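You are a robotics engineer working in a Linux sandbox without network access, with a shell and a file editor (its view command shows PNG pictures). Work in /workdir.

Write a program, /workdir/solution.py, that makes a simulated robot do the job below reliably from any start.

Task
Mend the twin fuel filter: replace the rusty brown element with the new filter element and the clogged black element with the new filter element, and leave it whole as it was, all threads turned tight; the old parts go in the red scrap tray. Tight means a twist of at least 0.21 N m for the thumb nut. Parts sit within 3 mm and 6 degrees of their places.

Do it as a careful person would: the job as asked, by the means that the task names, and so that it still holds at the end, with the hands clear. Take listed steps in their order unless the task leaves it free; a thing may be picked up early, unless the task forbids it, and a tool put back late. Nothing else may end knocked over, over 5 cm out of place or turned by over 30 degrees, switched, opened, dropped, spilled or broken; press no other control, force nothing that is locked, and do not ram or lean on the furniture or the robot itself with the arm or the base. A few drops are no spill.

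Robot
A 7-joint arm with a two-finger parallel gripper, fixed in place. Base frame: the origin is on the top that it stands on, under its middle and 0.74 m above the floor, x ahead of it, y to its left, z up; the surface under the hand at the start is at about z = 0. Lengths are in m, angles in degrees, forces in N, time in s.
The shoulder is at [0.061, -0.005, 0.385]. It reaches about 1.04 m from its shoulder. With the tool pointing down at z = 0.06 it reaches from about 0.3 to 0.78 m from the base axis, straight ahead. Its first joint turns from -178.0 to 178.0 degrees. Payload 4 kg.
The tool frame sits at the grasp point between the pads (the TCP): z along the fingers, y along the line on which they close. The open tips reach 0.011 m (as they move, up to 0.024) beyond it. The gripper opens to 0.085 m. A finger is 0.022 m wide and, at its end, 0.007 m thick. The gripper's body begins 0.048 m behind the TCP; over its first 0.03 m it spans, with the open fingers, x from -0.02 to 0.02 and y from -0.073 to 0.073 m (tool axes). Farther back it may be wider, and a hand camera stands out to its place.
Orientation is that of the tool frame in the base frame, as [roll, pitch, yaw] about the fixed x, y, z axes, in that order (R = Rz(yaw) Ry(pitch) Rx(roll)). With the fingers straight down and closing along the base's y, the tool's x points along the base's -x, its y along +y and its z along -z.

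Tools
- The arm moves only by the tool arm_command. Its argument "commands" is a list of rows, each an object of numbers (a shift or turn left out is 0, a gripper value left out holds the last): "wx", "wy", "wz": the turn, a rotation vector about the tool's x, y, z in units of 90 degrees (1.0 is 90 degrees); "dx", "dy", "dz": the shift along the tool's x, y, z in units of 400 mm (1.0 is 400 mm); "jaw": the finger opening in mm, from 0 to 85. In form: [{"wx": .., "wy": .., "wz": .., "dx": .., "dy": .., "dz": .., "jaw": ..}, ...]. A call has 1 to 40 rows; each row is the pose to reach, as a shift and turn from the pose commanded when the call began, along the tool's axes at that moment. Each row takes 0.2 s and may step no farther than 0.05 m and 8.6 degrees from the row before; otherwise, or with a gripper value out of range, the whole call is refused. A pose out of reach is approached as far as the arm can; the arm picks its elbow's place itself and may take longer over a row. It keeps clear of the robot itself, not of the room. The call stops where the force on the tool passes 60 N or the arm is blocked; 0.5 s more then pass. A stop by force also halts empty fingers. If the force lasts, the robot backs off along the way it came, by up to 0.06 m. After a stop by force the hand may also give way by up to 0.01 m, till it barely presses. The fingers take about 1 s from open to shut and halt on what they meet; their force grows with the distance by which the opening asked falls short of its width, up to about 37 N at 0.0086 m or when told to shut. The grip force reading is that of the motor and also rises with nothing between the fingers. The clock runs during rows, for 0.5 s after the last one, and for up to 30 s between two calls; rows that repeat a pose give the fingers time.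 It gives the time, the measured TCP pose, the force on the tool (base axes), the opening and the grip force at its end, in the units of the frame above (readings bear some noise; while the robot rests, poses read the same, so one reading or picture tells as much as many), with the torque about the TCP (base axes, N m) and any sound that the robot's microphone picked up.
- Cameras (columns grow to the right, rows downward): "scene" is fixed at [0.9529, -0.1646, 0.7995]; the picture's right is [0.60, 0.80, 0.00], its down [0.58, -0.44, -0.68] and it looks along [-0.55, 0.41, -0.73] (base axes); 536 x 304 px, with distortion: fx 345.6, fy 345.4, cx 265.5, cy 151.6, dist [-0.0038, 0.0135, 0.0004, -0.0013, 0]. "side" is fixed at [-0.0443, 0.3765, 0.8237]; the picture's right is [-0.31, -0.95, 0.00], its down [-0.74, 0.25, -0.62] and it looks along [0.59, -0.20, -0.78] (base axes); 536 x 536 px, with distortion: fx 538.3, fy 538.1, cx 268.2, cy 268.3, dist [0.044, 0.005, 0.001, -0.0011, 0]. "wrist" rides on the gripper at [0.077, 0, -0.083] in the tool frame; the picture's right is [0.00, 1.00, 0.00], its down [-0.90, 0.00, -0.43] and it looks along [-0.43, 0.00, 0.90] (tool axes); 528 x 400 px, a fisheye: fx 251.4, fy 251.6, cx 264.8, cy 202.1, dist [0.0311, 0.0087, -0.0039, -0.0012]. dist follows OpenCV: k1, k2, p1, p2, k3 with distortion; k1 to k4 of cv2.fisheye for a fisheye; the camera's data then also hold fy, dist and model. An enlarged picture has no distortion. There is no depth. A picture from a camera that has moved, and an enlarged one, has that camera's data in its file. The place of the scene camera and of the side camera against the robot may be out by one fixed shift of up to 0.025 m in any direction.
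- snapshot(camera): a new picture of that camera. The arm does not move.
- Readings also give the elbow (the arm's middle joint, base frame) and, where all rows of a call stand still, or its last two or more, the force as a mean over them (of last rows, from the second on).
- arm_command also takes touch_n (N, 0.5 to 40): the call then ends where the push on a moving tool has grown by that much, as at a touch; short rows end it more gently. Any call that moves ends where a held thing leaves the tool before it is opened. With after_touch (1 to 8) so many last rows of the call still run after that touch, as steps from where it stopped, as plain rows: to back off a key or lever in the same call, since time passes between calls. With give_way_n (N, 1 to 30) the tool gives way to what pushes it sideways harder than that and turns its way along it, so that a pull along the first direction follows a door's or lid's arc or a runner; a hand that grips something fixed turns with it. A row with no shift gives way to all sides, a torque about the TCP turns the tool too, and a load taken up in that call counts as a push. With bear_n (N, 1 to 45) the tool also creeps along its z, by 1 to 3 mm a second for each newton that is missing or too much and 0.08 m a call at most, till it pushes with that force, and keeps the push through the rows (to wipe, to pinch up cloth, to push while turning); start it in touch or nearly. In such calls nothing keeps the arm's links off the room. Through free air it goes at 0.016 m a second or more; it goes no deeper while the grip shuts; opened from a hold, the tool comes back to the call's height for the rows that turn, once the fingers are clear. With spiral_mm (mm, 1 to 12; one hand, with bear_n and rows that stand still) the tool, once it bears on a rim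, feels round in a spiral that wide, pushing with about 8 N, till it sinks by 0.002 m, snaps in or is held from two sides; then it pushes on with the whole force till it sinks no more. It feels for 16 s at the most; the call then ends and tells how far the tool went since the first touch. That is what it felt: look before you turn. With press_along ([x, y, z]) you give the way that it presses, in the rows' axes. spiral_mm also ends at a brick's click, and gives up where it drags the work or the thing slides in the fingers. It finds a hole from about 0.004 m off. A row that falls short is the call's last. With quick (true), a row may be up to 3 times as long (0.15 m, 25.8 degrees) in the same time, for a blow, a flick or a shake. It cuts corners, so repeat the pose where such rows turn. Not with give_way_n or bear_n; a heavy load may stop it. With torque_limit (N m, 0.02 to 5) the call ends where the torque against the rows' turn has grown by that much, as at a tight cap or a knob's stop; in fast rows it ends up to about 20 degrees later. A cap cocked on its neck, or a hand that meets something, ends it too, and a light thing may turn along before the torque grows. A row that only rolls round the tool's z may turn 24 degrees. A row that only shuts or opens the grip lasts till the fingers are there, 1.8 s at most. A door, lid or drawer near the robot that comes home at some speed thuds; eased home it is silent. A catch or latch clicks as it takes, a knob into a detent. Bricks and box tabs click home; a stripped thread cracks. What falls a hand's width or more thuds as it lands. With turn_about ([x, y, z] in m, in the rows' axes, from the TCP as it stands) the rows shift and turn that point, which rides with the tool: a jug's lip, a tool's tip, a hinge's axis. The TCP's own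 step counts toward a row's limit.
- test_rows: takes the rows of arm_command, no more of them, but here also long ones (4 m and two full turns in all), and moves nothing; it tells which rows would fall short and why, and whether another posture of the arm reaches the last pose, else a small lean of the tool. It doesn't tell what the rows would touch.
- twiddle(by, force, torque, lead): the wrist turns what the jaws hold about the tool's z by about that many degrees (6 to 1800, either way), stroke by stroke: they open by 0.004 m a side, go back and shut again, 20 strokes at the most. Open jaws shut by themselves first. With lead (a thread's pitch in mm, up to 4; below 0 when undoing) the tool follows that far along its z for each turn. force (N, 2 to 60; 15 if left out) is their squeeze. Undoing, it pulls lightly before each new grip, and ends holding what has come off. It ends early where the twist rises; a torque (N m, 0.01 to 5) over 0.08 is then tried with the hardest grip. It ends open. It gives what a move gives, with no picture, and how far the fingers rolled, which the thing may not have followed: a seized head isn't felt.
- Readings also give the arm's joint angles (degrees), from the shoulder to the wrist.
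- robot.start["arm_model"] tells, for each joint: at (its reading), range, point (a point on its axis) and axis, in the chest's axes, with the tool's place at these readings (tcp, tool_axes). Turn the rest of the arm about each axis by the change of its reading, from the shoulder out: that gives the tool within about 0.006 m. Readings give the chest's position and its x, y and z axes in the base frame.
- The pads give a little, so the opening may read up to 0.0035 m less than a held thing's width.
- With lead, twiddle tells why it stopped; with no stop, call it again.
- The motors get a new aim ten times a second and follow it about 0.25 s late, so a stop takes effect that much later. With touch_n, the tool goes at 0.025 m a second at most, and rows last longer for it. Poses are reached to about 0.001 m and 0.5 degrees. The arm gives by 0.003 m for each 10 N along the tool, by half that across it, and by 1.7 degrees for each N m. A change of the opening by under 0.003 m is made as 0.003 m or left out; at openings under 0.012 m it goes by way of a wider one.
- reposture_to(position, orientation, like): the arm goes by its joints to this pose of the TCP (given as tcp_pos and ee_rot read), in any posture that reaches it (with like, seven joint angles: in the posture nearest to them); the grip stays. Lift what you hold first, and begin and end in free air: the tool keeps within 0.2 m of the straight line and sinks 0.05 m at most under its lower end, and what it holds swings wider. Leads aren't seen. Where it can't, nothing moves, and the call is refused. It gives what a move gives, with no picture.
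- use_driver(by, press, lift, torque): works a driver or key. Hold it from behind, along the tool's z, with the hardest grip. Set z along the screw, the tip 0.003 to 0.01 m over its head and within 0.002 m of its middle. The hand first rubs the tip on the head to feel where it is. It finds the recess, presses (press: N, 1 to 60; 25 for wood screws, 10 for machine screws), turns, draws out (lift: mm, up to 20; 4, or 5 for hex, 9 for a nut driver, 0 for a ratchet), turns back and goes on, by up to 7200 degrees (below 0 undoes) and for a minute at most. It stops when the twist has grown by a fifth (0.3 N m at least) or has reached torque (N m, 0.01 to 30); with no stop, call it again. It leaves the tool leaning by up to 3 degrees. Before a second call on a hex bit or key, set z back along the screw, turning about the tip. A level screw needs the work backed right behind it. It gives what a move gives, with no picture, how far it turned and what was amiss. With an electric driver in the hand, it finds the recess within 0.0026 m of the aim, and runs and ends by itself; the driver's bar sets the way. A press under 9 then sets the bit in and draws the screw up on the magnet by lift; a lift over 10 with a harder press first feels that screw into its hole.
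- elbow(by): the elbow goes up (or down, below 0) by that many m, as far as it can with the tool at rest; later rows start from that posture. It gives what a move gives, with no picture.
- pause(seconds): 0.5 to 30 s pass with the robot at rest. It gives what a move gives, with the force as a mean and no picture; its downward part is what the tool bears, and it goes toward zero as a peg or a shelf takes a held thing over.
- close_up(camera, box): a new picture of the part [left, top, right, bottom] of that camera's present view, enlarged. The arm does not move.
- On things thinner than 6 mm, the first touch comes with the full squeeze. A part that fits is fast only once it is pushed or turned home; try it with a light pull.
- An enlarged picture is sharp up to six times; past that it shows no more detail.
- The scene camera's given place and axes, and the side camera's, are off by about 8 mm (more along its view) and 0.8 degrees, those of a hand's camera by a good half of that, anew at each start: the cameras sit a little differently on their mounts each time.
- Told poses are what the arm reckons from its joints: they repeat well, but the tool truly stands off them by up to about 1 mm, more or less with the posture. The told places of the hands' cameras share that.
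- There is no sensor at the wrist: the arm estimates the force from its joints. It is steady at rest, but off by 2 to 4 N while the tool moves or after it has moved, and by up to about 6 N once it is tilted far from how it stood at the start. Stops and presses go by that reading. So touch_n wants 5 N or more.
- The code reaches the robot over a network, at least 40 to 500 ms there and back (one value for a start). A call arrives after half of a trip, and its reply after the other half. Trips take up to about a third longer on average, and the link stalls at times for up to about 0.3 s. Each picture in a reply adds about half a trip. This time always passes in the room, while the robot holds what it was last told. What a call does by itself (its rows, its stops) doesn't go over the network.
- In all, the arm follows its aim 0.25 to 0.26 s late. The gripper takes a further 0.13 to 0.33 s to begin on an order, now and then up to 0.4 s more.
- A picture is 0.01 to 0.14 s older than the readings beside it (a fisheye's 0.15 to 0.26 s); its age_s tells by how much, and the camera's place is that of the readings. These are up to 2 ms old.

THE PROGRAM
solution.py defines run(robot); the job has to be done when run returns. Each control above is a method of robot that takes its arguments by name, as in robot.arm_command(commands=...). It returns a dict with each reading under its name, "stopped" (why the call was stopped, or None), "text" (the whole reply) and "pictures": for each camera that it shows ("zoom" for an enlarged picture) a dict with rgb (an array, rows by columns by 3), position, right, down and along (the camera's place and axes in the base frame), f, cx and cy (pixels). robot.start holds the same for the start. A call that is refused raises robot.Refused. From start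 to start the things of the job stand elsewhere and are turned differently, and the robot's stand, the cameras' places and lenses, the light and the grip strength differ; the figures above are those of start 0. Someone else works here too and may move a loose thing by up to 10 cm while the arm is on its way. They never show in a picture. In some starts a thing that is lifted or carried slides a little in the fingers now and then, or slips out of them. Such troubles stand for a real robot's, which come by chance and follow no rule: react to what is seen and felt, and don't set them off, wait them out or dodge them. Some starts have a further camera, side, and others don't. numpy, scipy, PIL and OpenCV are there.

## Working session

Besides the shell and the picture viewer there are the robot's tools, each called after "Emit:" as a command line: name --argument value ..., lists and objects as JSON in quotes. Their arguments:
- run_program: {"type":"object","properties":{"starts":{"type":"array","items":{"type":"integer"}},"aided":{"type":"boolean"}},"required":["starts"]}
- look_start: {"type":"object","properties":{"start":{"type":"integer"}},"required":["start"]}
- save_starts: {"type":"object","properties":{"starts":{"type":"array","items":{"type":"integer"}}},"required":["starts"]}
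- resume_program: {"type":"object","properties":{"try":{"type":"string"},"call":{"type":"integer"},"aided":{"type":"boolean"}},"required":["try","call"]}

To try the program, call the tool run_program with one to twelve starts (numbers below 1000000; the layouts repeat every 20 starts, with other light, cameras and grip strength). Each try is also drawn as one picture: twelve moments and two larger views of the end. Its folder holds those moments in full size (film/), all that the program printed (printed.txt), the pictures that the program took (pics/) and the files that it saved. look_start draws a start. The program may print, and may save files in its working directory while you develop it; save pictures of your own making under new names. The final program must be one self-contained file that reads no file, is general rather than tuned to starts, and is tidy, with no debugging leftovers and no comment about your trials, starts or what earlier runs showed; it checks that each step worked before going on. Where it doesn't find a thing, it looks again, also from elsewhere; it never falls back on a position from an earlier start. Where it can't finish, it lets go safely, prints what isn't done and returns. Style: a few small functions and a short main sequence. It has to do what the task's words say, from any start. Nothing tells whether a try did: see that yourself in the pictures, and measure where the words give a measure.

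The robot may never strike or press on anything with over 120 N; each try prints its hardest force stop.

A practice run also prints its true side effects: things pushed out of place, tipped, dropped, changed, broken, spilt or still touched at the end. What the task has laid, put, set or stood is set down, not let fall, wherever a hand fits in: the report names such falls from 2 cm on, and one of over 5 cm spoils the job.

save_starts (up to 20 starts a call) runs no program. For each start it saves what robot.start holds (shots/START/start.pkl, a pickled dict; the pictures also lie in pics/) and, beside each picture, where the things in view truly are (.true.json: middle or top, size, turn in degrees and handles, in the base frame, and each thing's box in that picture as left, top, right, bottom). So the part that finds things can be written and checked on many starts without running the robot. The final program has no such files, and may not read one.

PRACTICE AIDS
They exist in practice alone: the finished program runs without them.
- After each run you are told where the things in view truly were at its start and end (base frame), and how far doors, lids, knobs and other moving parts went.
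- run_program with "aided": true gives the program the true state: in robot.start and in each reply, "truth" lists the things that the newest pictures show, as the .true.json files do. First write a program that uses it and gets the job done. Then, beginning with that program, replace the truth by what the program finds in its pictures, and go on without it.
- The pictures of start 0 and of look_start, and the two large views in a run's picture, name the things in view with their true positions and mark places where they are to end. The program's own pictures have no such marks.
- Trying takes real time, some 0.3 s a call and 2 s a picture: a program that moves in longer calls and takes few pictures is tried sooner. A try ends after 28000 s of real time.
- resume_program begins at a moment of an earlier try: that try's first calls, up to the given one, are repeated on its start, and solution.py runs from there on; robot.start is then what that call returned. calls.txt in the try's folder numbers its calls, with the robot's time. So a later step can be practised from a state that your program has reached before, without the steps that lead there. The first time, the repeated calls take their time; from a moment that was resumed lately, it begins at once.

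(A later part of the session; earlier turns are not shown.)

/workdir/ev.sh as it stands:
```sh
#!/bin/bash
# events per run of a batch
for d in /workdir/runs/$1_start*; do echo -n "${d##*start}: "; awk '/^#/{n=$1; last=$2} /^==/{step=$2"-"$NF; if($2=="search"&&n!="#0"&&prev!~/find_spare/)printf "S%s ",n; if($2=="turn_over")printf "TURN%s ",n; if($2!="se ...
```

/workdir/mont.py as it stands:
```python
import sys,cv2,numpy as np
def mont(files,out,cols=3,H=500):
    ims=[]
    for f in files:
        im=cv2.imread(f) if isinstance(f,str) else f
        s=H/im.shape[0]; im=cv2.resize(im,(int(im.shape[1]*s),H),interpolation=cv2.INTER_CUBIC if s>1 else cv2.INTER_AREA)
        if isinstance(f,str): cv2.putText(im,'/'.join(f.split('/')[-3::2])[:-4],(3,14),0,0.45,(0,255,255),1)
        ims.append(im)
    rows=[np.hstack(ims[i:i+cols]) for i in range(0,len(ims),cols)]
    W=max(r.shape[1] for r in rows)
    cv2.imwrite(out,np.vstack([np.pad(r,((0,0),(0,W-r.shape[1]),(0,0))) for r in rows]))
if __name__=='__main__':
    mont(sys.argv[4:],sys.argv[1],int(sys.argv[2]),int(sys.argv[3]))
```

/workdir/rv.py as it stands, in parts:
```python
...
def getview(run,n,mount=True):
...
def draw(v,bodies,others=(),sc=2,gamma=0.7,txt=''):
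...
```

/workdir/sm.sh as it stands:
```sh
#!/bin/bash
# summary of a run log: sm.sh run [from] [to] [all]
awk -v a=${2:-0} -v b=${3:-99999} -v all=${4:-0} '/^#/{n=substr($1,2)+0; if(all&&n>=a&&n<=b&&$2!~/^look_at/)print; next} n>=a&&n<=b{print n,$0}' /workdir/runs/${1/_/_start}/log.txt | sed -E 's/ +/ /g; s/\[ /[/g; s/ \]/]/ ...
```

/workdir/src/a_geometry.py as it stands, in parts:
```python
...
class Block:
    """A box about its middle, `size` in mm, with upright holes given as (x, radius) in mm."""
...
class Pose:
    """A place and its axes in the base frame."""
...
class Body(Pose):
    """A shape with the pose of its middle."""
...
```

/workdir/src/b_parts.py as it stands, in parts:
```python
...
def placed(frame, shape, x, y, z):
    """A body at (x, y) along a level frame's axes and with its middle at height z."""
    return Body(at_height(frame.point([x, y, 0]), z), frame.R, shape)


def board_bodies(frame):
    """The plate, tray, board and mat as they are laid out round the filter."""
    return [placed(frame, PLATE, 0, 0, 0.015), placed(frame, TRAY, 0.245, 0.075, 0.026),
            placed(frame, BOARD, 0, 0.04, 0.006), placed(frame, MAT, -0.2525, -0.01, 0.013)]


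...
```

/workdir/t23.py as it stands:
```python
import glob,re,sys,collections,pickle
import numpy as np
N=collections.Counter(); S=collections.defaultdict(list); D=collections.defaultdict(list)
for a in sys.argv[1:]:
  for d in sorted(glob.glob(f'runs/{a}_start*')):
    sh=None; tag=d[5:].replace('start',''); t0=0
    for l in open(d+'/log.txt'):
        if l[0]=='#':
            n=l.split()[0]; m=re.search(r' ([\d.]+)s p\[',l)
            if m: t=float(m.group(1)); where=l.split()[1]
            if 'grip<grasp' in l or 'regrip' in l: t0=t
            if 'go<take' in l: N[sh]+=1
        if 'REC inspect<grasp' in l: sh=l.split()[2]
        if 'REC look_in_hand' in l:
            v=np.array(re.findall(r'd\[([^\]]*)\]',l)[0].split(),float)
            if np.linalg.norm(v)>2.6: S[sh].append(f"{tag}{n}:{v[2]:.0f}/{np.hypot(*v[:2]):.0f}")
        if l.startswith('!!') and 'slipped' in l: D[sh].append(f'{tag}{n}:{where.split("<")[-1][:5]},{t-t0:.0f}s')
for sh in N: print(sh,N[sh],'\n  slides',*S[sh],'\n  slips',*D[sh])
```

Emit:
run_program --starts '[23,40,41,42,43,44,48,49,50,52,58,59]' --aided true

```text
start 23: the program ran to its end; ended at 5054 s after 1910 calls; force stops 0; side effects: tf bowl0 on the floor; picture: runs/020_start23/film.png
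truly, at the start (base frame, m): clamp bar middle [0.43, 0.255, 0.155], turned 0.0 degrees; new filter element middle [0.196, 0.341, 0.043], turned -38.0 degrees; filter bowl middle [0.384, 0.255, 0.134], turned 0.0 degrees; new filter element middle [0.361, 0.445, 0.038], turned -153.0 degrees; filter bowl middle [0.476, 0.255, 0.134], turned 0.0 degrees; thumb nut middle [0.384, 0.255, 0.167], turned 0.0 degrees; thumb nut middle [0.476, 0.255, 0.167], turned 0.0 degrees; rusty brown element middle [0.384, 0.255, 0.094], turned 0.0 degrees; clogged black element middle [0.476, 0.255, 0.094], turned 0.0 degrees; scrap top [0.675, 0.33, 0.016], turned 0.0 degrees; leaflet middle [0.432, 0.608, 0.133], turned -2.0 degrees; twin filter head middle [0.43, 0.255, 0.095], turned 0.0 degrees; filter board middle [0.43, 0.295, 0.007], turned 0.0 degrees
truly, at the end (base frame, m): clamp bar middle [0.602, 0.087, 0.004], turned -30.0 degrees; new filter element middle [0.196, 0.341, 0.043], turned -38.0 degrees; filter bowl middle [-1.553, -2.949, -0.712], turned 48.0 degrees; new filter element middle [0.361, 0.445, 0.038], turned -152.0 degrees; filter bowl middle [0.391, 0.115, 0.018], turned -92.0 degrees; thumb nut middle [0.591, 0.211, 0.021], turned 83.0 degrees; thumb nut middle [0.652, 0.212, 0.021], turned 134.0 degrees; rusty brown element middle [0.62, 0.354, 0.046], turned 91.0 degrees; clogged black element middle [0.661, 0.309, 0.046], turned 30.0 degrees; scrap top [0.675, 0.33, 0.016], turned 0.0 degrees; red scrap tray middle [0.675, 0.33, 0.026], turned 0.0 degrees; twin filter head middle [0.43, 0.255, 0.095], turned 0.0 degrees
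Stopped, as the first bowl is not to be seen from close by. Not done: lay ready the first bowl; lay ready the second bowl; fit the first new element; fit the second new element; fit the first bowl; fit the second bowl; fit the clamp bar; tighten the first thumb nut; tighten the second thumb nut; check on the first old element; check on the second old element

start 40: the program ran to its end; ended at 1055 s after 515 calls; force stops 0; side effects: none; picture: runs/020_start40/film.png
truly, at the start (base frame, m): clamp bar middle [0.48, 0.205, 0.155], turned 0.0 degrees; new filter element middle [0.386, 0.374, 0.042], turned -61.0 degrees; filter bowl middle [0.434, 0.205, 0.134], turned 0.0 degrees; new filter element middle [0.218, 0.285, 0.043], turned -56.0 degrees; filter bowl middle [0.526, 0.205, 0.134], turned 0.0 degrees; thumb nut middle [0.434, 0.205, 0.167], turned 0.0 degrees; thumb nut middle [0.526, 0.205, 0.167], turned 0.0 degrees; rusty brown element middle [0.434, 0.205, 0.094], turned 0.0 degrees; clogged black element middle [0.526, 0.205, 0.094], turned 0.0 degrees; scrap top [0.725, 0.28, 0.016], turned 0.0 degrees
truly, at the end (base frame, m): clamp bar middle [0.48, 0.204, 0.155], turned 0.0 degrees; new filter element middle [0.435, 0.204, 0.094], turned 44.0 degrees; filter bowl middle [0.434, 0.203, 0.133], turned 45.0 degrees; new filter element middle [0.526, 0.204, 0.094], turned -131.0 degrees; filter bowl middle [0.527, 0.204, 0.133], turned -78.0 degrees; thumb nut middle [0.434, 0.204, 0.167], turned 56.0 degrees; thumb nut middle [0.526, 0.204, 0.167], turned 68.0 degrees; rusty brown element middle [0.669, 0.302, 0.046], turned 75.0 degrees; clogged black element middle [0.713, 0.254, 0.046], turned -15.0 degrees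; scrap top [0.725, 0.28, 0.016], turned 0.0 degrees; red scrap tray middle [0.725, 0.28, 0.026], turned 0.0 degrees; twin filter head middle [0.48, 0.204, 0.095], turned 0.0 degrees; filter board middle [0.48, 0.245, 0.007], turned 0.0 degrees

start 41: the program ran to its end; ended at 1078 s after 523 calls; force stops 0; side effects: none; picture: runs/020_start41/film.png
truly, at the start (base frame, m): clamp bar middle [0.48, 0.205, 0.155], turned 0.0 degrees; new filter element middle [0.222, 0.25, 0.044], turned 70.0 degrees; filter bowl middle [0.434, 0.205, 0.134], turned 0.0 degrees; new filter element middle [0.225, 0.377, 0.042], turned -89.0 degrees; filter bowl middle [0.526, 0.205, 0.134], turned 0.0 degrees; thumb nut middle [0.434, 0.205, 0.167], turned 0.0 degrees; thumb nut middle [0.526, 0.205, 0.167], turned 0.0 degrees; rusty brown element middle [0.434, 0.205, 0.094], turned 0.0 degrees; clogged black element middle [0.526, 0.205, 0.094], turned 0.0 degrees; scrap top [0.725, 0.28, 0.016], turned 0.0 degrees; twin filter head middle [0.48, 0.205, 0.095], turned 0.0 degrees; filter board middle [0.48, 0.245, 0.007], turned 0.0 degrees
truly, at the end (base frame, m): clamp bar middle [0.481, 0.205, 0.155], turned 0.0 degrees; new filter element middle [0.527, 0.205, 0.094], turned -50.0 degrees; filter bowl middle [0.435, 0.205, 0.133], turned 45.0 degrees; new filter element middle [0.435, 0.205, 0.094], turned -104.0 degrees; filter bowl middle [0.527, 0.205, 0.133], turned -75.0 degrees; thumb nut middle [0.435, 0.205, 0.167], turned 55.0 degrees; thumb nut middle [0.527, 0.205, 0.167], turned 87.0 degrees; rusty brown element middle [0.714, 0.252, 0.046], turned 79.0 degrees; clogged black element middle [0.779, 0.281, 0.046], turned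 -137.0 degrees; scrap top [0.725, 0.28, 0.016], turned 0.0 degrees; red scrap tray middle [0.725, 0.28, 0.026], turned 0.0 degrees; twin filter head middle [0.481, 0.205, 0.095], turned 0.0 degrees; filter board middle [0.48, 0.245, 0.007], turned 0.0 degrees

start 42: the program ran to its end; ended at 1078 s after 536 calls; force stops 0; side effects: none; picture: runs/020_start42/film.png
truly, at the start (base frame, m): clamp bar middle [0.484, -0.124, 0.155], turned -45.0 degrees; new filter element middle [0.315, 0.18, 0.042], turned 132.0 degrees; filter bowl middle [0.452, -0.091, 0.134], turned -45.0 degrees; new filter element middle [0.449, 0.108, 0.042], turned -57.0 degrees; filter bowl middle [0.517, -0.156, 0.134], turned -45.0 degrees; thumb nut middle [0.452, -0.091, 0.167], turned -45.0 degrees; thumb nut middle [0.517, -0.156, 0.167], turned -45.0 degrees; rusty brown element middle [0.452, -0.091, 0.094], turned -45.0 degrees; clogged black element middle [0.517, -0.156, 0.094], turned -45.0 degrees; scrap top [0.711, -0.244, 0.016], turned -45.0 degrees
truly, at the end (base frame, m): clamp bar middle [0.484, -0.124, 0.155], turned -44.0 degrees; new filter element middle [0.451, -0.091, 0.094], turned 102.0 degrees; filter bowl middle [0.451, -0.092, 0.133], turned -120.0 degrees; new filter element middle [0.517, -0.157, 0.094], turned -117.0 degrees; filter bowl middle [0.517, -0.157, 0.133], turned -1.0 degrees; thumb nut middle [0.452, -0.091, 0.167], turned 12.0 degrees; thumb nut middle [0.517, -0.157, 0.167], turned 31.0 degrees; rusty brown element middle [0.687, -0.187, 0.046], turned 30.0 degrees; clogged black element middle [0.68, -0.247, 0.046], turned -90.0 degrees; scrap top [0.711, -0.244, 0.016], turned -45.0 degrees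; red scrap tray middle [0.711, -0.244, 0.026], turned -45.0 degrees; twin filter head middle [0.484, -0.124, 0.095], turned -45.0 degrees; filter board middle [0.513, -0.096, 0.007], turned -45.0 degrees; leaflet middle [0.759, 0.127, 0.133], turned -44.0 degrees

start 43: the program ran to its end; ended at 1013 s after 509 calls; force stops 0; side effects: none; picture: runs/020_start43/film.png
truly, at the start (base frame, m): clamp bar middle [0.43, 0.255, 0.155], turned 0.0 degrees; new filter element middle [0.196, 0.341, 0.043], turned -38.0 degrees; filter bowl middle [0.384, 0.255, 0.134], turned 0.0 degrees; new filter element middle [0.361, 0.445, 0.038], turned -153.0 degrees; filter bowl middle [0.476, 0.255, 0.134], turned 0.0 degrees; thumb nut middle [0.384, 0.255, 0.167], turned 0.0 degrees; thumb nut middle [0.476, 0.255, 0.167], turned 0.0 degrees; rusty brown element middle [0.384, 0.255, 0.094], turned 0.0 degrees; clogged black element middle [0.476, 0.255, 0.094], turned 0.0 degrees; scrap top [0.675, 0.33, 0.016], turned 0.0 degrees
truly, at the end (base frame, m): clamp bar middle [0.431, 0.255, 0.155], turned 0.0 degrees; new filter element middle [0.476, 0.254, 0.094], turned -157.0 degrees; filter bowl middle [0.385, 0.254, 0.133], turned -90.0 degrees; new filter element middle [0.385, 0.254, 0.094], turned 7.0 degrees; filter bowl middle [0.477, 0.254, 0.133], turned -76.0 degrees; thumb nut middle [0.384, 0.254, 0.167], turned -7.0 degrees; thumb nut middle [0.476, 0.254, 0.167], turned 84.0 degrees; rusty brown element middle [0.619, 0.354, 0.046], turned 91.0 degrees; clogged black element middle [0.662, 0.307, 0.046], turned -45.0 degrees; scrap top [0.675, 0.33, 0.016], turned 0.0 degrees; red scrap tray middle [0.675, 0.33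, 0.026], turned 0.0 degrees; twin filter head middle [0.43, 0.254, 0.095], turned 0.0 degrees; filter board middle [0.43, 0.295, 0.007], turned 0.0 degrees

start 44: the program ran to its end; ended at 1072 s after 526 calls; force stops 0; side effects: none; picture: runs/020_start44/film.png
truly, at the start (base frame, m): clamp bar middle [0.43, 0.205, 0.155], turned 0.0 degrees; new filter element middle [0.268, 0.349, 0.042], turned 135.0 degrees; filter bowl middle [0.384, 0.205, 0.134], turned 0.0 degrees; new filter element middle [0.25, 0.25, 0.044], turned 176.0 degrees; filter bowl middle [0.476, 0.205, 0.134], turned 0.0 degrees; thumb nut middle [0.384, 0.205, 0.167], turned 0.0 degrees; thumb nut middle [0.476, 0.205, 0.167], turned 0.0 degrees; rusty brown element middle [0.384, 0.205, 0.094], turned 0.0 degrees; clogged black element middle [0.476, 0.205, 0.094], turned 0.0 degrees; scrap top [0.675, 0.28, 0.016], turned 0.0 degrees; twin filter head middle [0.43, 0.205, 0.095], turned 0.0 degrees; filter board middle [0.43, 0.245, 0.007], turned 0.0 degrees
truly, at the end (base frame, m): clamp bar middle [0.43, 0.206, 0.155], turned 0.0 degrees; new filter element middle [0.476, 0.205, 0.094], turned 135.0 degrees; filter bowl middle [0.385, 0.205, 0.133], turned -76.0 degrees; new filter element middle [0.385, 0.205, 0.094], turned -164.0 degrees; filter bowl middle [0.477, 0.205, 0.133], turned 45.0 degrees; thumb nut middle [0.384, 0.205, 0.167], turned 52.0 degrees; thumb nut middle [0.476, 0.205, 0.167], turned 79.0 degrees; rusty brown element middle [0.62, 0.304, 0.046], turned 75.0 degrees; clogged black element middle [0.664, 0.258, 0.046], turned -61.0 degrees; scrap top [0.675, 0.28, 0.016], turned 0.0 degrees; red scrap tray middle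 [0.675, 0.28, 0.026], turned 0.0 degrees; twin filter head middle [0.43, 0.205, 0.095], turned 0.0 degrees; filter board middle [0.43, 0.245, 0.007], turned 0.0 degrees; leaflet middle [0.448, 0.543, 0.133], turned -9.0 degrees

start 48: the program ran to its end; ended at 1204 s after 533 calls; force stops 0; side effects: none; picture: runs/020_start48/film.png
truly, at the start (base frame, m): clamp bar middle [0.484, -0.124, 0.155], turned -45.0 degrees; new filter element middle [0.33, 0.035, 0.044], turned -52.0 degrees; filter bowl middle [0.452, -0.091, 0.134], turned -45.0 degrees; new filter element middle [0.377, 0.252, 0.038], turned 146.0 degrees; filter bowl middle [0.517, -0.156, 0.134], turned -45.0 degrees; thumb nut middle [0.452, -0.091, 0.167], turned -45.0 degrees; thumb nut middle [0.517, -0.156, 0.167], turned -45.0 degrees; rusty brown element middle [0.452, -0.091, 0.094], turned -45.0 degrees; clogged black element middle [0.517, -0.156, 0.094], turned -45.0 degrees; scrap top [0.711, -0.244, 0.016], turned -45.0 degrees
truly, at the end (base frame, m): clamp bar middle [0.484, -0.122, 0.155], turned -45.0 degrees; new filter element middle [0.451, -0.09, 0.094], turned -34.0 degrees; filter bowl middle [0.451, -0.09, 0.133], turned -122.0 degrees; new filter element middle [0.516, -0.155, 0.094], turned -164.0 degrees; filter bowl middle [0.517, -0.155, 0.133], turned 10.0 degrees; thumb nut middle [0.452, -0.09, 0.167], turned 12.0 degrees; thumb nut middle [0.517, -0.156, 0.167], turned 55.0 degrees; rusty brown element middle [0.687, -0.186, 0.046], turned 30.0 degrees; clogged black element middle [0.684, -0.247, 0.046], turned 0.0 degrees; scrap top [0.711, -0.244, 0.016], turned -45.0 degrees; red scrap tray middle [0.711, -0.244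, 0.026], turned -45.0 degrees; leaflet middle [0.768, 0.013, 0.133], turned -45.0 degrees; twin filter head middle [0.484, -0.123, 0.095], turned -45.0 degrees; filter board middle [0.513, -0.095, 0.007], turned -45.0 degrees

start 49: the program ran to its end; ended at 1114 s after 508 calls; force stops 0; side effects: none; picture: runs/020_start49/film.png
truly, at the start (base frame, m): clamp bar middle [0.48, 0.205, 0.155], turned 0.0 degrees; new filter element middle [0.538, 0.309, 0.042], turned 154.0 degrees; filter bowl middle [0.434, 0.205, 0.134], turned 0.0 degrees; new filter element middle [0.269, 0.231, 0.044], turned 39.0 degrees; filter bowl middle [0.526, 0.205, 0.134], turned 0.0 degrees; thumb nut middle [0.434, 0.205, 0.167], turned 0.0 degrees; thumb nut middle [0.526, 0.205, 0.167], turned 0.0 degrees; rusty brown element middle [0.434, 0.205, 0.094], turned 0.0 degrees; clogged black element middle [0.526, 0.205, 0.094], turned 0.0 degrees; scrap top [0.725, 0.28, 0.016], turned 0.0 degrees; leaflet middle [0.424, 0.541, 0.133], turned -9.0 degrees; twin filter head middle [0.48, 0.205, 0.095], turned 0.0 degrees; filter board middle [0.48, 0.245, 0.007], turned 0.0 degrees
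truly, at the end (base frame, m): clamp bar middle [0.479, 0.205, 0.155], turned 0.0 degrees; new filter element middle [0.526, 0.204, 0.094], turned 93.0 degrees; filter bowl middle [0.434, 0.206, 0.133], turned 45.0 degrees; new filter element middle [0.433, 0.205, 0.094], turned 68.0 degrees; filter bowl middle [0.526, 0.204, 0.133], turned -75.0 degrees; thumb nut middle [0.433, 0.205, 0.167], turned 56.0 degrees; thumb nut middle [0.525, 0.205, 0.167], turned 76.0 degrees; rusty brown element middle [0.667, 0.304, 0.046], turned 75.0 degrees; clogged black element middle [0.711, 0.256, 0.046], turned -15.0 degrees; scrap top [0.725, 0.28, 0.016], turned 0.0 degrees; red scrap tray middle [0.725, 0.28, 0.026], turned 0.0 degrees; twin filter head middle [0.479, 0.205, 0.095], turned 0.0 degrees; filter board middle [0.48, 0.245, 0.007], turned 0.0 degrees

start 50: the program ran to its end; ended at 1202 s after 553 calls; force stops 0; side effects: none; picture: runs/020_start50/film.png
truly, at the start (base frame, m): clamp bar middle [0.48, 0.255, 0.155], turned 0.0 degrees; new filter element middle [0.487, 0.348, 0.042], turned 180.0 degrees; filter bowl middle [0.434, 0.255, 0.134], turned 0.0 degrees; new filter element middle [0.223, 0.428, 0.042], turned -170.0 degrees; filter bowl middle [0.526, 0.255, 0.134], turned 0.0 degrees; thumb nut middle [0.434, 0.255, 0.167], turned 0.0 degrees; thumb nut middle [0.526, 0.255, 0.167], turned 0.0 degrees; rusty brown element middle [0.434, 0.255, 0.094], turned 0.0 degrees; clogged black element middle [0.526, 0.255, 0.094], turned 0.0 degrees; scrap top [0.725, 0.33, 0.016], turned 0.0 degrees; twin filter head middle [0.48, 0.255, 0.095], turned 0.0 degrees; filter board middle [0.48, 0.295, 0.007], turned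 0.0 degrees; red scrap tray middle [0.725, 0.33, 0.026], turned 0.0 degrees
truly, at the end (base frame, m): clamp bar middle [0.479, 0.255, 0.155], turned 0.0 degrees; new filter element middle [0.525, 0.254, 0.094], turned 135.0 degrees; filter bowl middle [0.433, 0.255, 0.133], turned -89.0 degrees; new filter element middle [0.433, 0.255, 0.094], turned -155.0 degrees; filter bowl middle [0.525, 0.255, 0.133], turned 37.0 degrees; thumb nut middle [0.434, 0.254, 0.167], turned 64.0 degrees; thumb nut middle [0.526, 0.254, 0.167], turned 67.0 degrees; rusty brown element middle [0.667, 0.353, 0.046], turned 74.0 degrees; clogged black element middle [0.711, 0.308, 0.046], turned -15.0 degrees; scrap top [0.725, 0.33, 0.016], turned 0.0 degrees; red scrap tray middle [0.725, 0.33, 0.026], turned 0.0 degrees; leaflet middle [0.596, 0.575, 0.133], turned -6.0 degrees; twin filter head middle [0.48, 0.254, 0.095], turned 0.0 degrees; filter board middle [0.48, 0.295, 0.007], turned 0.0 degrees

start 52: the program ran to its end; ended at 1147 s after 499 calls; force stops 0; side effects: none; picture: runs/020_start52/film.png
truly, at the start (base frame, m): clamp bar middle [0.48, 0.255, 0.155], turned 0.0 degrees; new filter element middle [0.414, 0.405, 0.042], turned -173.0 degrees; filter bowl middle [0.434, 0.255, 0.134], turned 0.0 degrees; new filter element middle [0.256, 0.265, 0.044], turned 163.0 degrees; filter bowl middle [0.526, 0.255, 0.134], turned 0.0 degrees; thumb nut middle [0.434, 0.255, 0.167], turned 0.0 degrees; thumb nut middle [0.526, 0.255, 0.167], turned 0.0 degrees; rusty brown element middle [0.434, 0.255, 0.094], turned 0.0 degrees; clogged black element middle [0.526, 0.255, 0.094], turned 0.0 degrees; scrap top [0.725, 0.33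, 0.016], turned 0.0 degrees; twin filter head middle [0.48, 0.255, 0.095], turned 0.0 degrees; filter board middle [0.48, 0.295, 0.007], turned 0.0 degrees
truly, at the end (base frame, m): clamp bar middle [0.48, 0.256, 0.155], turned 0.0 degrees; new filter element middle [0.435, 0.255, 0.094], turned 172.0 degrees; filter bowl middle [0.435, 0.256, 0.133], turned -75.0 degrees; new filter element middle [0.527, 0.256, 0.094], turned 43.0 degrees; filter bowl middle [0.526, 0.256, 0.133], turned 41.0 degrees; thumb nut middle [0.435, 0.255, 0.167], turned 50.0 degrees; thumb nut middle [0.527, 0.255, 0.167], turned 54.0 degrees; rusty brown element middle [0.668, 0.354, 0.046], turned 75.0 degrees; clogged black element middle [0.712, 0.307, 0.046], turned -15.0 degrees; scrap top [0.725, 0.33, 0.016], turned 0.0 degrees; red scrap tray middle [0.725, 0.33, 0.026], turned 0.0 degrees; twin filter head middle [0.481, 0.255, 0.095], turned 0.0 degrees; leaflet middle [0.49, 0.571, 0.133], turned 6.0 degrees; filter board middle [0.48, 0.295, 0.007], turned 0.0 degrees

start 58: the program ran to its end; ended at 1994 s after 861 calls; force stops 0; side effects: none; picture: runs/020_start58/film.png
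truly, at the start (base frame, m): clamp bar middle [0.48, 0.255, 0.155], turned 0.0 degrees; new filter element middle [0.457, 0.405, 0.042], turned 129.0 degrees; filter bowl middle [0.434, 0.255, 0.134], turned 0.0 degrees; new filter element middle [0.321, 0.296, 0.044], turned 74.0 degrees; filter bowl middle [0.526, 0.255, 0.134], turned 0.0 degrees; thumb nut middle [0.434, 0.255, 0.167], turned 0.0 degrees; thumb nut middle [0.526, 0.255, 0.167], turned 0.0 degrees; rusty brown element middle [0.434, 0.255, 0.094], turned 0.0 degrees; clogged black element middle [0.526, 0.255, 0.094], turned 0.0 degrees; scrap top [0.725, 0.33, 0.016], turned 0.0 degrees
truly, at the end (base frame, m): clamp bar middle [0.505, 0.184, 0.016], turned 3.0 degrees; new filter element middle [0.526, 0.255, 0.094], turned -110.0 degrees; filter bowl middle [0.434, 0.255, 0.134], turned -90.0 degrees; new filter element middle [0.434, 0.255, 0.094], turned 123.0 degrees; filter bowl middle [0.526, 0.254, 0.134], turned 45.0 degrees; thumb nut middle [0.641, 0.211, 0.021], turned 80.0 degrees; thumb nut middle [0.7, 0.21, 0.021], turned 145.0 degrees; rusty brown element middle [0.667, 0.354, 0.046], turned 75.0 degrees; clogged black element middle [0.71, 0.308, 0.046], turned -14.0 degrees; scrap top [0.725, 0.33, 0.016], turned 0.0 degrees
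Stopped, as it found no way there; nothing moved. Not done: fit the clamp bar; tighten the first thumb nut; tighten the second thumb nut; check on the first old element; check on the second old element

start 59: the program ran to its end; ended at 1273 s after 532 calls; force stops 0; side effects: none; picture: runs/020_start59/film.png
truly, at the start (base frame, m): clamp bar middle [0.43, 0.255, 0.155], turned 0.0 degrees; new filter element middle [0.383, 0.424, 0.042], turned 54.0 degrees; filter bowl middle [0.384, 0.255, 0.134], turned 0.0 degrees; new filter element middle [0.178, 0.285, 0.044], turned -93.0 degrees; filter bowl middle [0.476, 0.255, 0.134], turned 0.0 degrees; thumb nut middle [0.384, 0.255, 0.167], turned 0.0 degrees; thumb nut middle [0.476, 0.255, 0.167], turned 0.0 degrees; rusty brown element middle [0.384, 0.255, 0.094], turned 0.0 degrees; clogged black element middle [0.476, 0.255, 0.094], turned 0.0 degrees; scrap top [0.675, 0.33, 0.016], turned 0.0 degrees
truly, at the end (base frame, m): clamp bar middle [0.43, 0.254, 0.155], turned 0.0 degrees; new filter element middle [0.384, 0.254, 0.094], turned -172.0 degrees; filter bowl middle [0.385, 0.254, 0.133], turned -90.0 degrees; new filter element middle [0.476, 0.254, 0.094], turned 146.0 degrees; filter bowl middle [0.477, 0.254, 0.133], turned -78.0 degrees; thumb nut middle [0.384, 0.254, 0.167], turned 33.0 degrees; thumb nut middle [0.476, 0.254, 0.167], turned 71.0 degrees; rusty brown element middle [0.618, 0.352, 0.046], turned 91.0 degrees; clogged black element middle [0.659, 0.307, 0.046], turned 49.0 degrees; scrap top [0.675, 0.33, 0.016], turned 0.0 degrees; red scrap tray middle [0.675, 0.33, 0.026], turned 0.0 degrees; twin filter head middle [0.43, 0.254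, 0.095], turned 0.0 degrees; filter board middle [0.43, 0.295, 0.007], turned 0.0 degrees; leaflet middle [0.477, 0.598, 0.133], turned 0.0 degrees
```

```bash
cd /workdir; ./ev.sh 020 | cut -c1-900; python t23.py 020; ./sm.sh 020_23 138 152 1 190 | grep -v cands | head -16
```

```text
23: [#131 take_off-bar go<over_the_top: slipped] S#133 S#147 [#178 take_off-bowl go<over_the_top: slipped] [#189 take_off-bowl go<over_the_top: slipped] S#191 S#329 S#489 S#649 S#811 face face face S#976 [#1138 take_off-bowl look_at<inspect<locate: Astray the first bowl is not to be seen from ] S#1190 S#1286 S#1371 face face face S#1551 S#1559 S#1734 [#1908 scrap-element look_at<inspect<locate: Astray the first bowl is not to be seen from ] 
40: [#130 take_off-bar go<take: slipped] [#285 fit-bowl go<take: slipped] S#287 
41: [#115 take_off-nut go<take: slipped] S#510 
42: 
43: 
44: 
48: S#170 [#221 fit-element go<take: slipped] S#223 [#296 fit-bowl go<over_the_top: slipped] S#298 
49: 
50: S#155 
52: 
58: [#120 take_off-nut go<touch: slipped] S#122 [#235 fit-element go<take: slipped] S#237 [#336 fit-bar go<over_the_top: slipped] S#338 DRAW#349 face face S#373 [#405 fit-bar look_at<inspect<grasp: clamp bar is not between the fingers] S#409 S#424 S#445 S#501 S#558 [#575 fit-bar look_at<inspect<grasp: clamp bar is not between the fingers] S#579 S#716 REFUSED reposture_to {'position': [0.057 
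59: 
NUT 46 
  slides 020_43#70:4/0 
  slips 020_41#115:take,7s 020_58#120:touch,14s
BAR 25 
  slides 020_42#137:-2/1 
  slips 020_23#131:over_,4s 020_40#130:take,1s 020_58#336:over_,4s
BOWL 49 
  slides 020_23#1148:-8/1 020_48#148:-6/0 020_48#313:-4/1 020_50#149:-6/1 020_52#151:-3/1 020_59#275:-7/0 
  slips 020_23#178:over_,3s 020_23#189:over_,6s 020_40#285:take,1s 020_48#296:over_,3s
OLD_ELEMENT 24 
  slides 
  slips
NEW_ELEMENT 24 
  slides 
  slips 020_48#221:take,2s 020_58#235:take,1s
138 search BAR 0.32 [404.5 213.1 37.8] t9.5 y1.0 d[17.8 2.3 26.] ERR [-25.5 -42.9 -117.2] T t0 y0.0
139 search BAR 0.36 [451.2 215.3 12.3] t20.0 y0.4 d[19.7 4.5 0.4] ERR [21.2 -40.7 -142.7] T t0 y0.0
140 search BAR 0.42 [472.3 215. 16.3] t15.4 y0.4 d[-4. 4.2 4.5] ERR [42.3 -41. -138.7] T t0 y0.0
141 search BAR 0.29 [437.7 227.7 164.5] t25.0 y1.7 d[-16.5 9.9 9.2] ERR [7.7 -28.3 9.5] T t0 y0.0
142 search BAR 0.35 [475.8 209.9 65.2] t20.0 y2.1 d[-1.2 -5.3 -2.5] ERR [45.8 -46.1 -89.8] T t0 y0.0
#143 go<over_the_top 22 396.9s p[477.4 260.8 300.7] r[179.9,0.1,97.5] F[1.6 1.2 -0.1] T0.14 w85.1 q-59,35
145 search BAR 0.46 [461.9 297.5 71.8] t6.6 y0.3 d[2.6 -0.5 4.] ERR [31.9 41.5 -83.2] T t0 y0.0
#146 go<over_the_top 12 409.8s p[461. 297.2 219.4] r[-179.7,0.3,36.7] F[2.3 0.2 -0.2] T0.16 w44.0 q-39,-24
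147 locate BAR 0.41 [469.8 299.5 64.8] t6.6 y0.2 d[7.9 2. -7.] ERR [39.8 43.5 -90.2] T t0 y0.0
147 == search clamp bar
#148 go<search 2 412.5s p[460.4 296.7 300.2] r[-179.8,0.2,36.7] F[1.6 1.4 -1.4] T0.17 w44.0 q-43,-21
#149 grip<search 1 414.3s p[460.6 297.1 300.3] r[-179.7,0.2,36.7] F[0.7 1.2 -1.3] T0.18 w85.1 q-43,-21
#150 go<over_the_top 12 417.5s p[494.4 275.7 300.2] r[-179.8,-0.1,-33.5] F[0.8 -0.6 -0.9] T0.12 w85.1 q-24,-78
152 search BAR 0.34 [622. 417.3 7.9] t5.5 y-0.8 d[18.5 2.3 -3.9] ERR [192. 161.3 -147.1] T t0 y0.0
```

```bash
cd /workdir && ./sm.sh 020_23 129 132 1 190; ./sm.sh 020_23 152 160 0 150 | grep -v cands;  ./sm.sh 020_23 176 192 1 200 | grep -v cands; ./sm.sh 020_58 334 412 0 140 | grep -v cands | awk '$2!="search" || $4>=0.38'
```

```text
#129 grip<grasp 1 364.0s p[430.3 256. 174.] r[-179.9,-0.2,0.2] F[2.5 -0.2 -0.6] T0.03 w25.9 q-29,-59
#130 go<take 3 366.2s p[429.4 256.8 214.5] r[-179.9,-0.2,0.2] F[1.5 -0.8 -2.3] T-0.06 w25.9 q-31,-56
#131 go<over_the_top 13 367.8s p[481.6 221.3 274.9] r[180.0,-0.3,-8.0] F[1.7 0.2 -0.9] T0.13 w19.5 q-32,-53 stopped in row 4: the held thing left the tool; the commanded pose is now the meas
131 !! Slip a part slipped from the fingers
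#132 grip<release 1 369.4s p[481.7 221.3 274.8] r[180.0,-0.4,-8.0] F[1.8 0.3 -0.7] T0.1 w43.5 q-32,-53
152 search BAR 0.34 [622. 417.3 7.9] t5.5 y-0.8 d[18.5 2.3 -3.9] ERR [192. 161.3 -147.1] T t0 y0.0
153 search BAR 0.57 [430.2 255.5 155.2] t0.0 y0.3 d[1.7 0.9 -0.] ERR [0.2 -0.5 0.2] T t0 y0.0
155 locate BAR 0.49 [429.8 255.8 154.3] t0.0 y0.2 d[-0.4 0.3 -1.] ERR [-0.2 -0.2 -0.7] T t0 y0.0
158 grasp BAR 0.45 [430. 255.8 154.7] t0.0 y0.2 d[0.2 -0. 0.4] ERR [0. -0.2 -0.3] T t0 y0.0
#176 grip<grasp 1 474.6s p[383.9 255.6 142.1] r[179.9,0.4,38.0] F[0.6 -0.6 -0.6] T0.05 w55.7 q-32,-34
#177 go<take 4 476.3s p[384.3 255. 213.] r[179.9,0.4,38.0] F[0.9 0.1 -2.5] T-0.06 w55.7 q-40,-28
#178 go<over_the_top 22 477.8s p[386.9 241.9 275.] r[180.0,0.1,28.7] F[0.7 -0.6 -1.7] T0.08 w52.5 q-41,-29 stopped in row 4: the held thing left the tool; the commanded pose is now the measured one
178 !! Slip a part slipped from the fingers
#179 grip<release 1 479.3s p[387. 241.9 275.1] r[179.9,0.1,28.8] F[0.7 -0.2 -1.3] T0.07 w74.4 q-41,-29
#180 go<release 2 480.7s p[387.4 241.8 335.] r[179.9,0.0,28.8] F[1.4 -0.1 -1.1] T-0.05 w74.4 q-43,-25
#181 go<over_the_top 5 482.5s p[383.4 256. 201.9] r[180.0,0.3,38.3] F[0.9 0.1 -1.4] T0.03 w74.4 q-38,-28
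182 locate BOWL 0.54 [384.9 255.1 132.9] t0.0 y0.2 d[0.6 0. -1.1] ERR [-0.1 0.1 -1.1] T t0 y3.0
#183 go<travel 1 484.9s p[385.2 255. 201.6] r[-179.7,-0.2,38.2] F[1.2 0.5 -0.9] T0.07 w74.4 q-38,-28
#184 go<touch 2 {'touch_n': 8} 488.1s p[384.2 254.8 141.3] r[179.8,-0.2,37.9] F[1.1 -0.7 0.1] T0.03 w74.4 q-32,-34
185 grasp BOWL 0.50 [384.9 255.5 133.1] t0.0 y0.3 d[-0. 0.4 0.2] ERR [-0.1 0.5 -0.9] T t0 y3.0
#186 go<touch 1 {'touch_n': 8} 490.6s p[385.6 255.4 141.7] r[-179.8,0.1,37.9] F[1.6 -0.1 -0.5] T-0.08 w74.4 q-32,-33
#187 grip<grasp 1 492.4s p[385.6 255.4 141.6] r[-179.8,0.2,37.9] F[1.8 -0.1 -0.4] T-0.07 w55.2 q-32,-33
#188 go<take 4 494.2s p[385.6 255.6 213.3] r[-179.8,0.1,37.9] F[2.1 -0.3 -1.5] T0.25 w55.2 q-38,-27
#189 go<over_the_top 22 498.2s p[391.7 121.2 275.] r[-179.6,0.2,-61.9] F[0.8 0.5 -0.2] T0.02 w52.0 q-19,-89 heard: thud stopped in row 17: the held thing left the tool; the commanded pose is now the m
189 !! Slip a part slipped from the fingers
#190 grip<release 1 499.8s p[392. 121.1 275.1] r[-179.7,0.1,-61.8] F[0.6 0.4 0.3] T0.04 w74.9 q-19,-89 heard: thud,thud
#191 go<release 2 501.8s p[391.2 120.7 335.2] r[-179.7,0.1,-61.8] F[1.9 -0.1 -1.2] T-0.03 w74.9 q-19,-86
191 == search first bowl
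#192 go<search 1 502.9s p[390.5 121. 299.4] r[-179.7,0.2,-61.8] F[1. -0.8 -0.5] T0.05 w74.9 q-19,-88
336 !! Slip a part slipped from the fingers
338 == search clamp bar
343 search BAR 0.72 [503.6 184.9 15.6] t3.6 y2.6 d[1.3 -0.6 3.9] ERR [-0.4 0.9 -0.4] T t180 y3.0
345 locate BAR 0.65 [504.1 184.3 15.4] t0.0 y2.6 d[0.5 -0.6 -0.2] ERR [0.1 0.3 -0.6] T t180 y3.0
355 locate BAR 0.63 [504. 184.3 14.3] t0.0 y2.7 d[-2.9 20.8 -1.1] ERR [-1. 0.3 -1.7] T t180 y3.0
361 locate BAR 0.63 [504.8 184.7 14.9] t0.0 y2.5 d[-1.9 21.3 0.5] ERR [-0.2 0.7 -1.1] T t180 y3.0
367 locate BAR 0.66 [504.2 182.9 13.9] t0.0 y2.5 d[-3.4 19. -0.9] ERR [-0.8 -1.1 -2.1] T t180 y3.0
373 locate BAR 0.59 [506. 184.7 16.2] t0.0 y2.5 d[-0.9 22.7 2.2] ERR [1. 0.7 0.2] T t180 y3.0
373 == search clamp bar
379 search BAR 0.62 [503.9 184.7 15.2] t0.0 y2.5 d[1.3 -2.8 3.4] ERR [-1.1 0.7 -0.8] T t180 y3.0
380 search BAR 0.42 [364.3 221.3 19.9] t0.0 y-89.9 d[6.9 -4. 8.] ERR [-140.7 37.3 3.9] T t180 y3.0
382 search BAR 0.38 [522.9 200.7 57.] t0.0 y0.0 d[0.7 -16.4 3.3] ERR [17.9 16.7 41.] T t180 y3.0
385 search BAR 0.40 [458. 289.2 73.1] t0.0 y0.0 d[5.3 -3.1 5.1] ERR [-47. 105.2 57.1] T t180 y3.0
386 search BAR 0.41 [509.6 290.4 74.1] t40.9 y-0.1 d[2.5 -1.9 6.5] ERR [4.6 106.4 58.1] T t180 y3.0
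387 search BAR 0.40 [469.9 171.5 4.8] t0.0 y0.1 d[22.2 -5.9 -7.1] ERR [-35.1 -12.5 -11.2] T t180 y3.0
392 search BAR 0.62 [504. 184.3 15.9] t0.0 y2.5 d[26.3 -1.2 4.3] ERR [-1. 0.3 -0.1] T t180 y3.0
393 search BAR 0.43 [513. 182.3 36.3] t7.4 y-1.5 d[-21.5 -5.7 24.3] ERR [8. -1.7 20.3] T t180 y3.0
400 search BAR 0.49 [462. 294.5 55.4] t0.0 y-0.0 d[-13.2 -0.9 1.6] ERR [-43. 110.5 39.4] T t180 y3.0
402 locate BAR 0.45 [476.8 301.6 84.5] t7.2 y-0.3 d[14.8 7.1 29.1] ERR [-28.2 117.6 68.5] T t180 y3.0
405 grasp BAR 0.22 [478. 302.1 82.9] t7.2 y-0.6 d[1.2 0.6 -1.5] ERR [-27. 118.1 66.9] T t180 y3.0
405 !! Slip the clamp bar is not between the fingers
409 locate BAR 0.31 [459. 301.8 86.4] t25.0 y1.1 d[-17.8 0.3 1.9] ERR [-46. 117.8 70.4] T t180 y3.0
409 == search clamp bar
```

```bash
cd /workdir && ./sm.sh 020_58 344 360 1 170 | grep -v cands; ./sm.sh 020_58 850 870 1 330 | grep -v "cands\|search BAR"; grep -n "^ *34[3-6]\b" runs/020_start58/calls.txt | cut -c1-150
```

```text
#344 go<over_the_top 12 732.3s p[503.5 184.9 220.] r[179.9,0.0,22.8] F[1.8 -0.3 -0.9] T0.06 w43.2 q-61,-40
345 locate BAR 0.65 [504.1 184.3 15.4] t0.0 y2.6 d[0.5 -0.6 -0.2] ERR [0.1 0.3 -0.6] T t180 y3.0
#346 go<over_the_top 17 738.2s p[525.4 161.8 96.4] r[179.9,25.0,-51.7] F[1.7 0.2 -0.6] T0.17 w0.0 q-47,-79
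#347 go<touch 2 {'touch_n': 6} 741.4s p[512.2 177.4 45.7] r[179.9,24.8,-51.8] F[1.2 -0.8 -0.1] T-0.02 w0.0 q-44,-80 stopped in row 2: the force on the tool changed by as 
#348 go<touch 1 {'touch_n': 15} 743.2s p[516.3 148. 45.4] r[-180.0,24.8,-51.8] F[0.5 1.1 -1.1] T0.07 w0.0 q-43,-77
#349 go<draw_out 2 744.1s p[532.1 128.1 100.9] r[-180.0,24.7,-51.7] F[1. -0.2 -0.9] T-0.21 w0.0 q-46,-75
#350 go<over_the_top 18 748.9s p[470.9 162.4 92.9] r[-179.7,-24.9,2.0] F[0.7 -1.1 -1.6] T0.31 w43.2 q-38,-136
#351 go<travel 6 751.0s p[470.9 163. 330.1] r[-179.7,-24.9,2.0] F[-0.4 -1.8 -1.7] T0.0 w43.2 q-66,-71
#352 face<travel<locate 753.6s p[475.6 125.5 332.1] r[171.7,-8.2,8.2] F[1.2 -0.6 -2.2] T-0.02 w43.2 q-32,-35
#353 face<travel<locate 756.1s p[475.7 165.7 389.4] r[179.7,0.0,21.4] F[1. 0.2 -1.5] T-0.08 w43.2 q0,-0
#354 go<over_the_top 10 758.7s p[470.9 162.5 94.4] r[-179.7,-24.8,2.6] F[-1. -3.1 -2.] T0.28 w43.2 q22,-44
355 locate BAR 0.63 [504. 184.3 14.3] t0.0 y2.7 d[-2.9 20.8 -1.1] ERR [-1. 0.3 -1.7] T t180 y3.0
#356 go<over_the_top 18 764.6s p[525.9 162.4 94.6] r[-180.0,25.0,-51.6] F[0.8 -1.2 0.4] T-0.11 w0.0 q3,-38
#357 go<touch 2 {'touch_n': 6} 767.8s p[512.6 178.4 45.6] r[180.0,24.9,-52.1] F[1.5 -0.9 1.] T0.08 w0.0 q2,-37 stopped in row 2: the force on the tool changed by as much 
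#358 go<touch 1 {'touch_n': 15} 769.6s p[516.6 148.5 45.7] r[180.0,24.9,-52.1] F[0. 1.1 -0.5] T-0.11 w0.0 q2,-34
#359 go<draw_out 2 770.6s p[532.1 127.8 100.1] r[180.0,24.8,-52.1] F[1. -0.2 -0.4] T-0.1 w0.0 q4,-36
#360 go<over_the_top 18 774.8s p[471.3 162.8 92.9] r[-179.7,-25.1,2.9] F[-1.3 -2. -1.8] T0.21 w43.5 q24,-46
#854 go<over_the_top 23 1979.9s p[176.9 231.5 299.8] r[180.0,0.1,3.1] F[1. 0.5 -3.4] T-0.2 w85.3 q14,-59
#857 go<over_the_top 19 1990.4s p[59.9 188.1 133.8] r[157.7,25.6,81.3] F[1. -0.7 -3.] T0.16 w44.0 q-20,-50 out of reach,approached as far as the arm can: row 18 (row 18: the arm would meet the robot's body; short by 0.013 m and 0.0 degrees)
#858 go<travel 5 1992.0s p[60.1 187.6 329.7] r[158.1,25.2,81.5] F[0.6 -0.8 -3.1] T0.06 w44.0 q-29,-32
858 REFUSED reposture_to {'position': [0.05774852420263563,0.44736850723786303,0.38926995360477007],'orientation': [179.998772432562,-0.011607203655399549,90.09238093686369],'like': [90.0977136065207,20.0,0.0,85.0,0.0,75.0,0.0]} it found no way there; nothing moved
#860 grip<withdraw 1 1993.2s p[60. 187.6 330.4] r[158.0,25.3,81.4] F[1. -1.5 -3.] T0.04 w62.0 q-29,-32
#861 go<withdraw 1 1994.0s p[60.5 187.6 360.7] r[158.0,25.1,81.4] F[1.6 0.4 -3.4] T-0.13 w62.0 q-33,-31
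861 END
343:343 727.0 s close_up
344:344 732.3 s arm_command
345:345 732.4 s close_up
346:346 738.2 s arm_command
```

```bash
cd /workdir && python - <<'E'
from rv import *
ims=[]
for k in (0,2,3,18):
    im=cv2.imread(f'shots/{k}/pics/000_scene.png'); ims.append((255*(im/255)**0.55).astype(np.uint8))
for n in (855,):
    v=getview('020_start58',n); ims.append(draw(v,[],gamma=0.55)); print(v.camera.p)
im=cv2.imread(sorted(glob.glob('runs/020_start58/film/*'))[-3]); ims.append((255*(im/255)**0.55).astype(np.uint8))
mont(ims,'my/a2.png',3,330)
E
```

```text
[0.25 0.23 0.37]
```

View /workdir/my/a2.png

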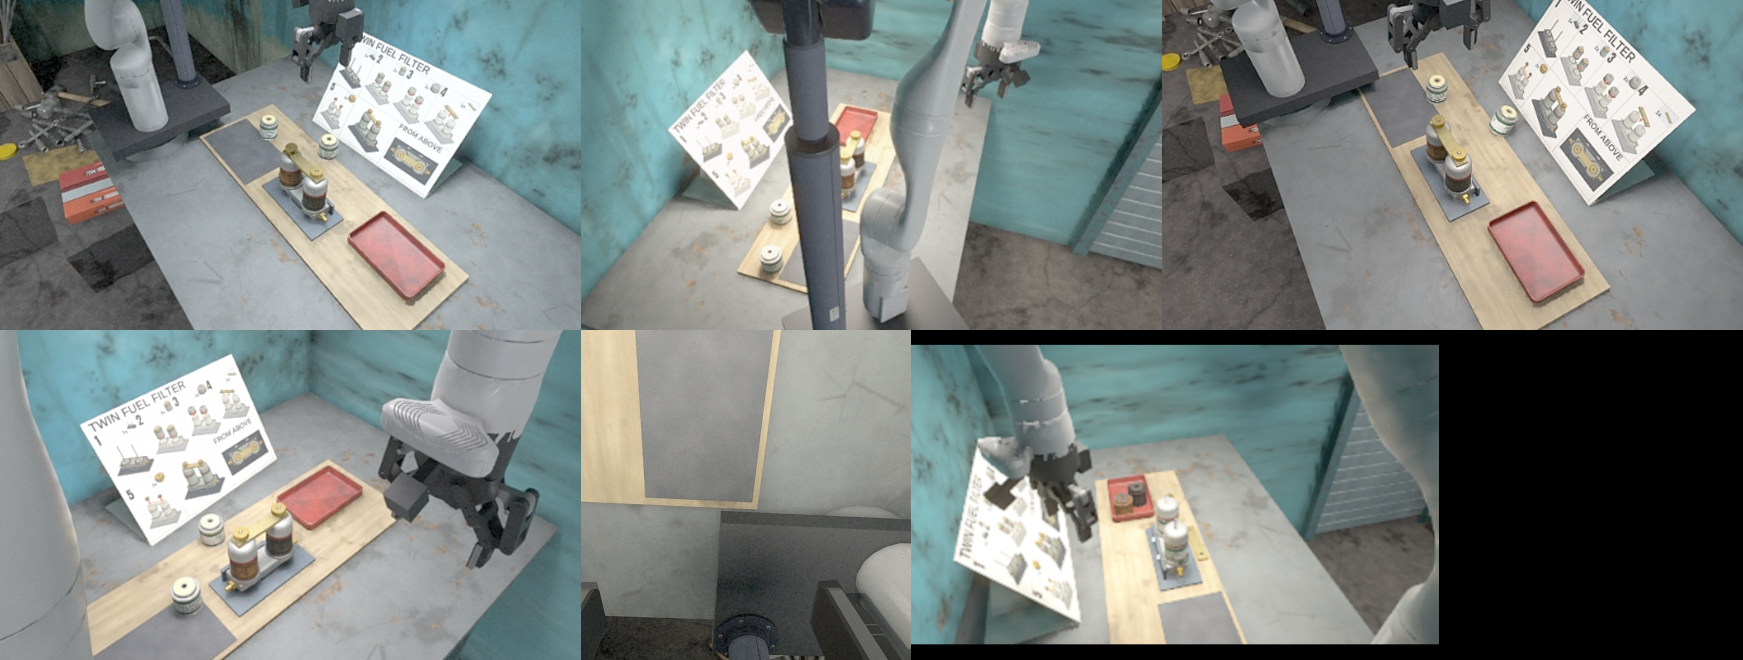

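```bash
cd /workdir && python - <<'E'
from rv import *
ims=[]
F=Pose(np.array([0.48,0.255,0]),np.eye(3)); plate=board_bodies(F)[0]
br=placed(plate,Block((130,8,50)),0,0.042,0.043)
for n in (399,400,402,405,384):
    try: v=getview('020_start58',n)
    except Exception as e: print(n,e); continue
    ims.append(draw(v,[br],gamma=0.6,txt=str(n)))
v=getview('020_start58',855); ims.append(draw(v,[Body(np.array([-0.07,0,0.1]),np.eye(3),Block((400,440,30)))],gamma=0.55))
mont(ims,'my/a2.png',3,450)
E
```

```text
(no output)
```

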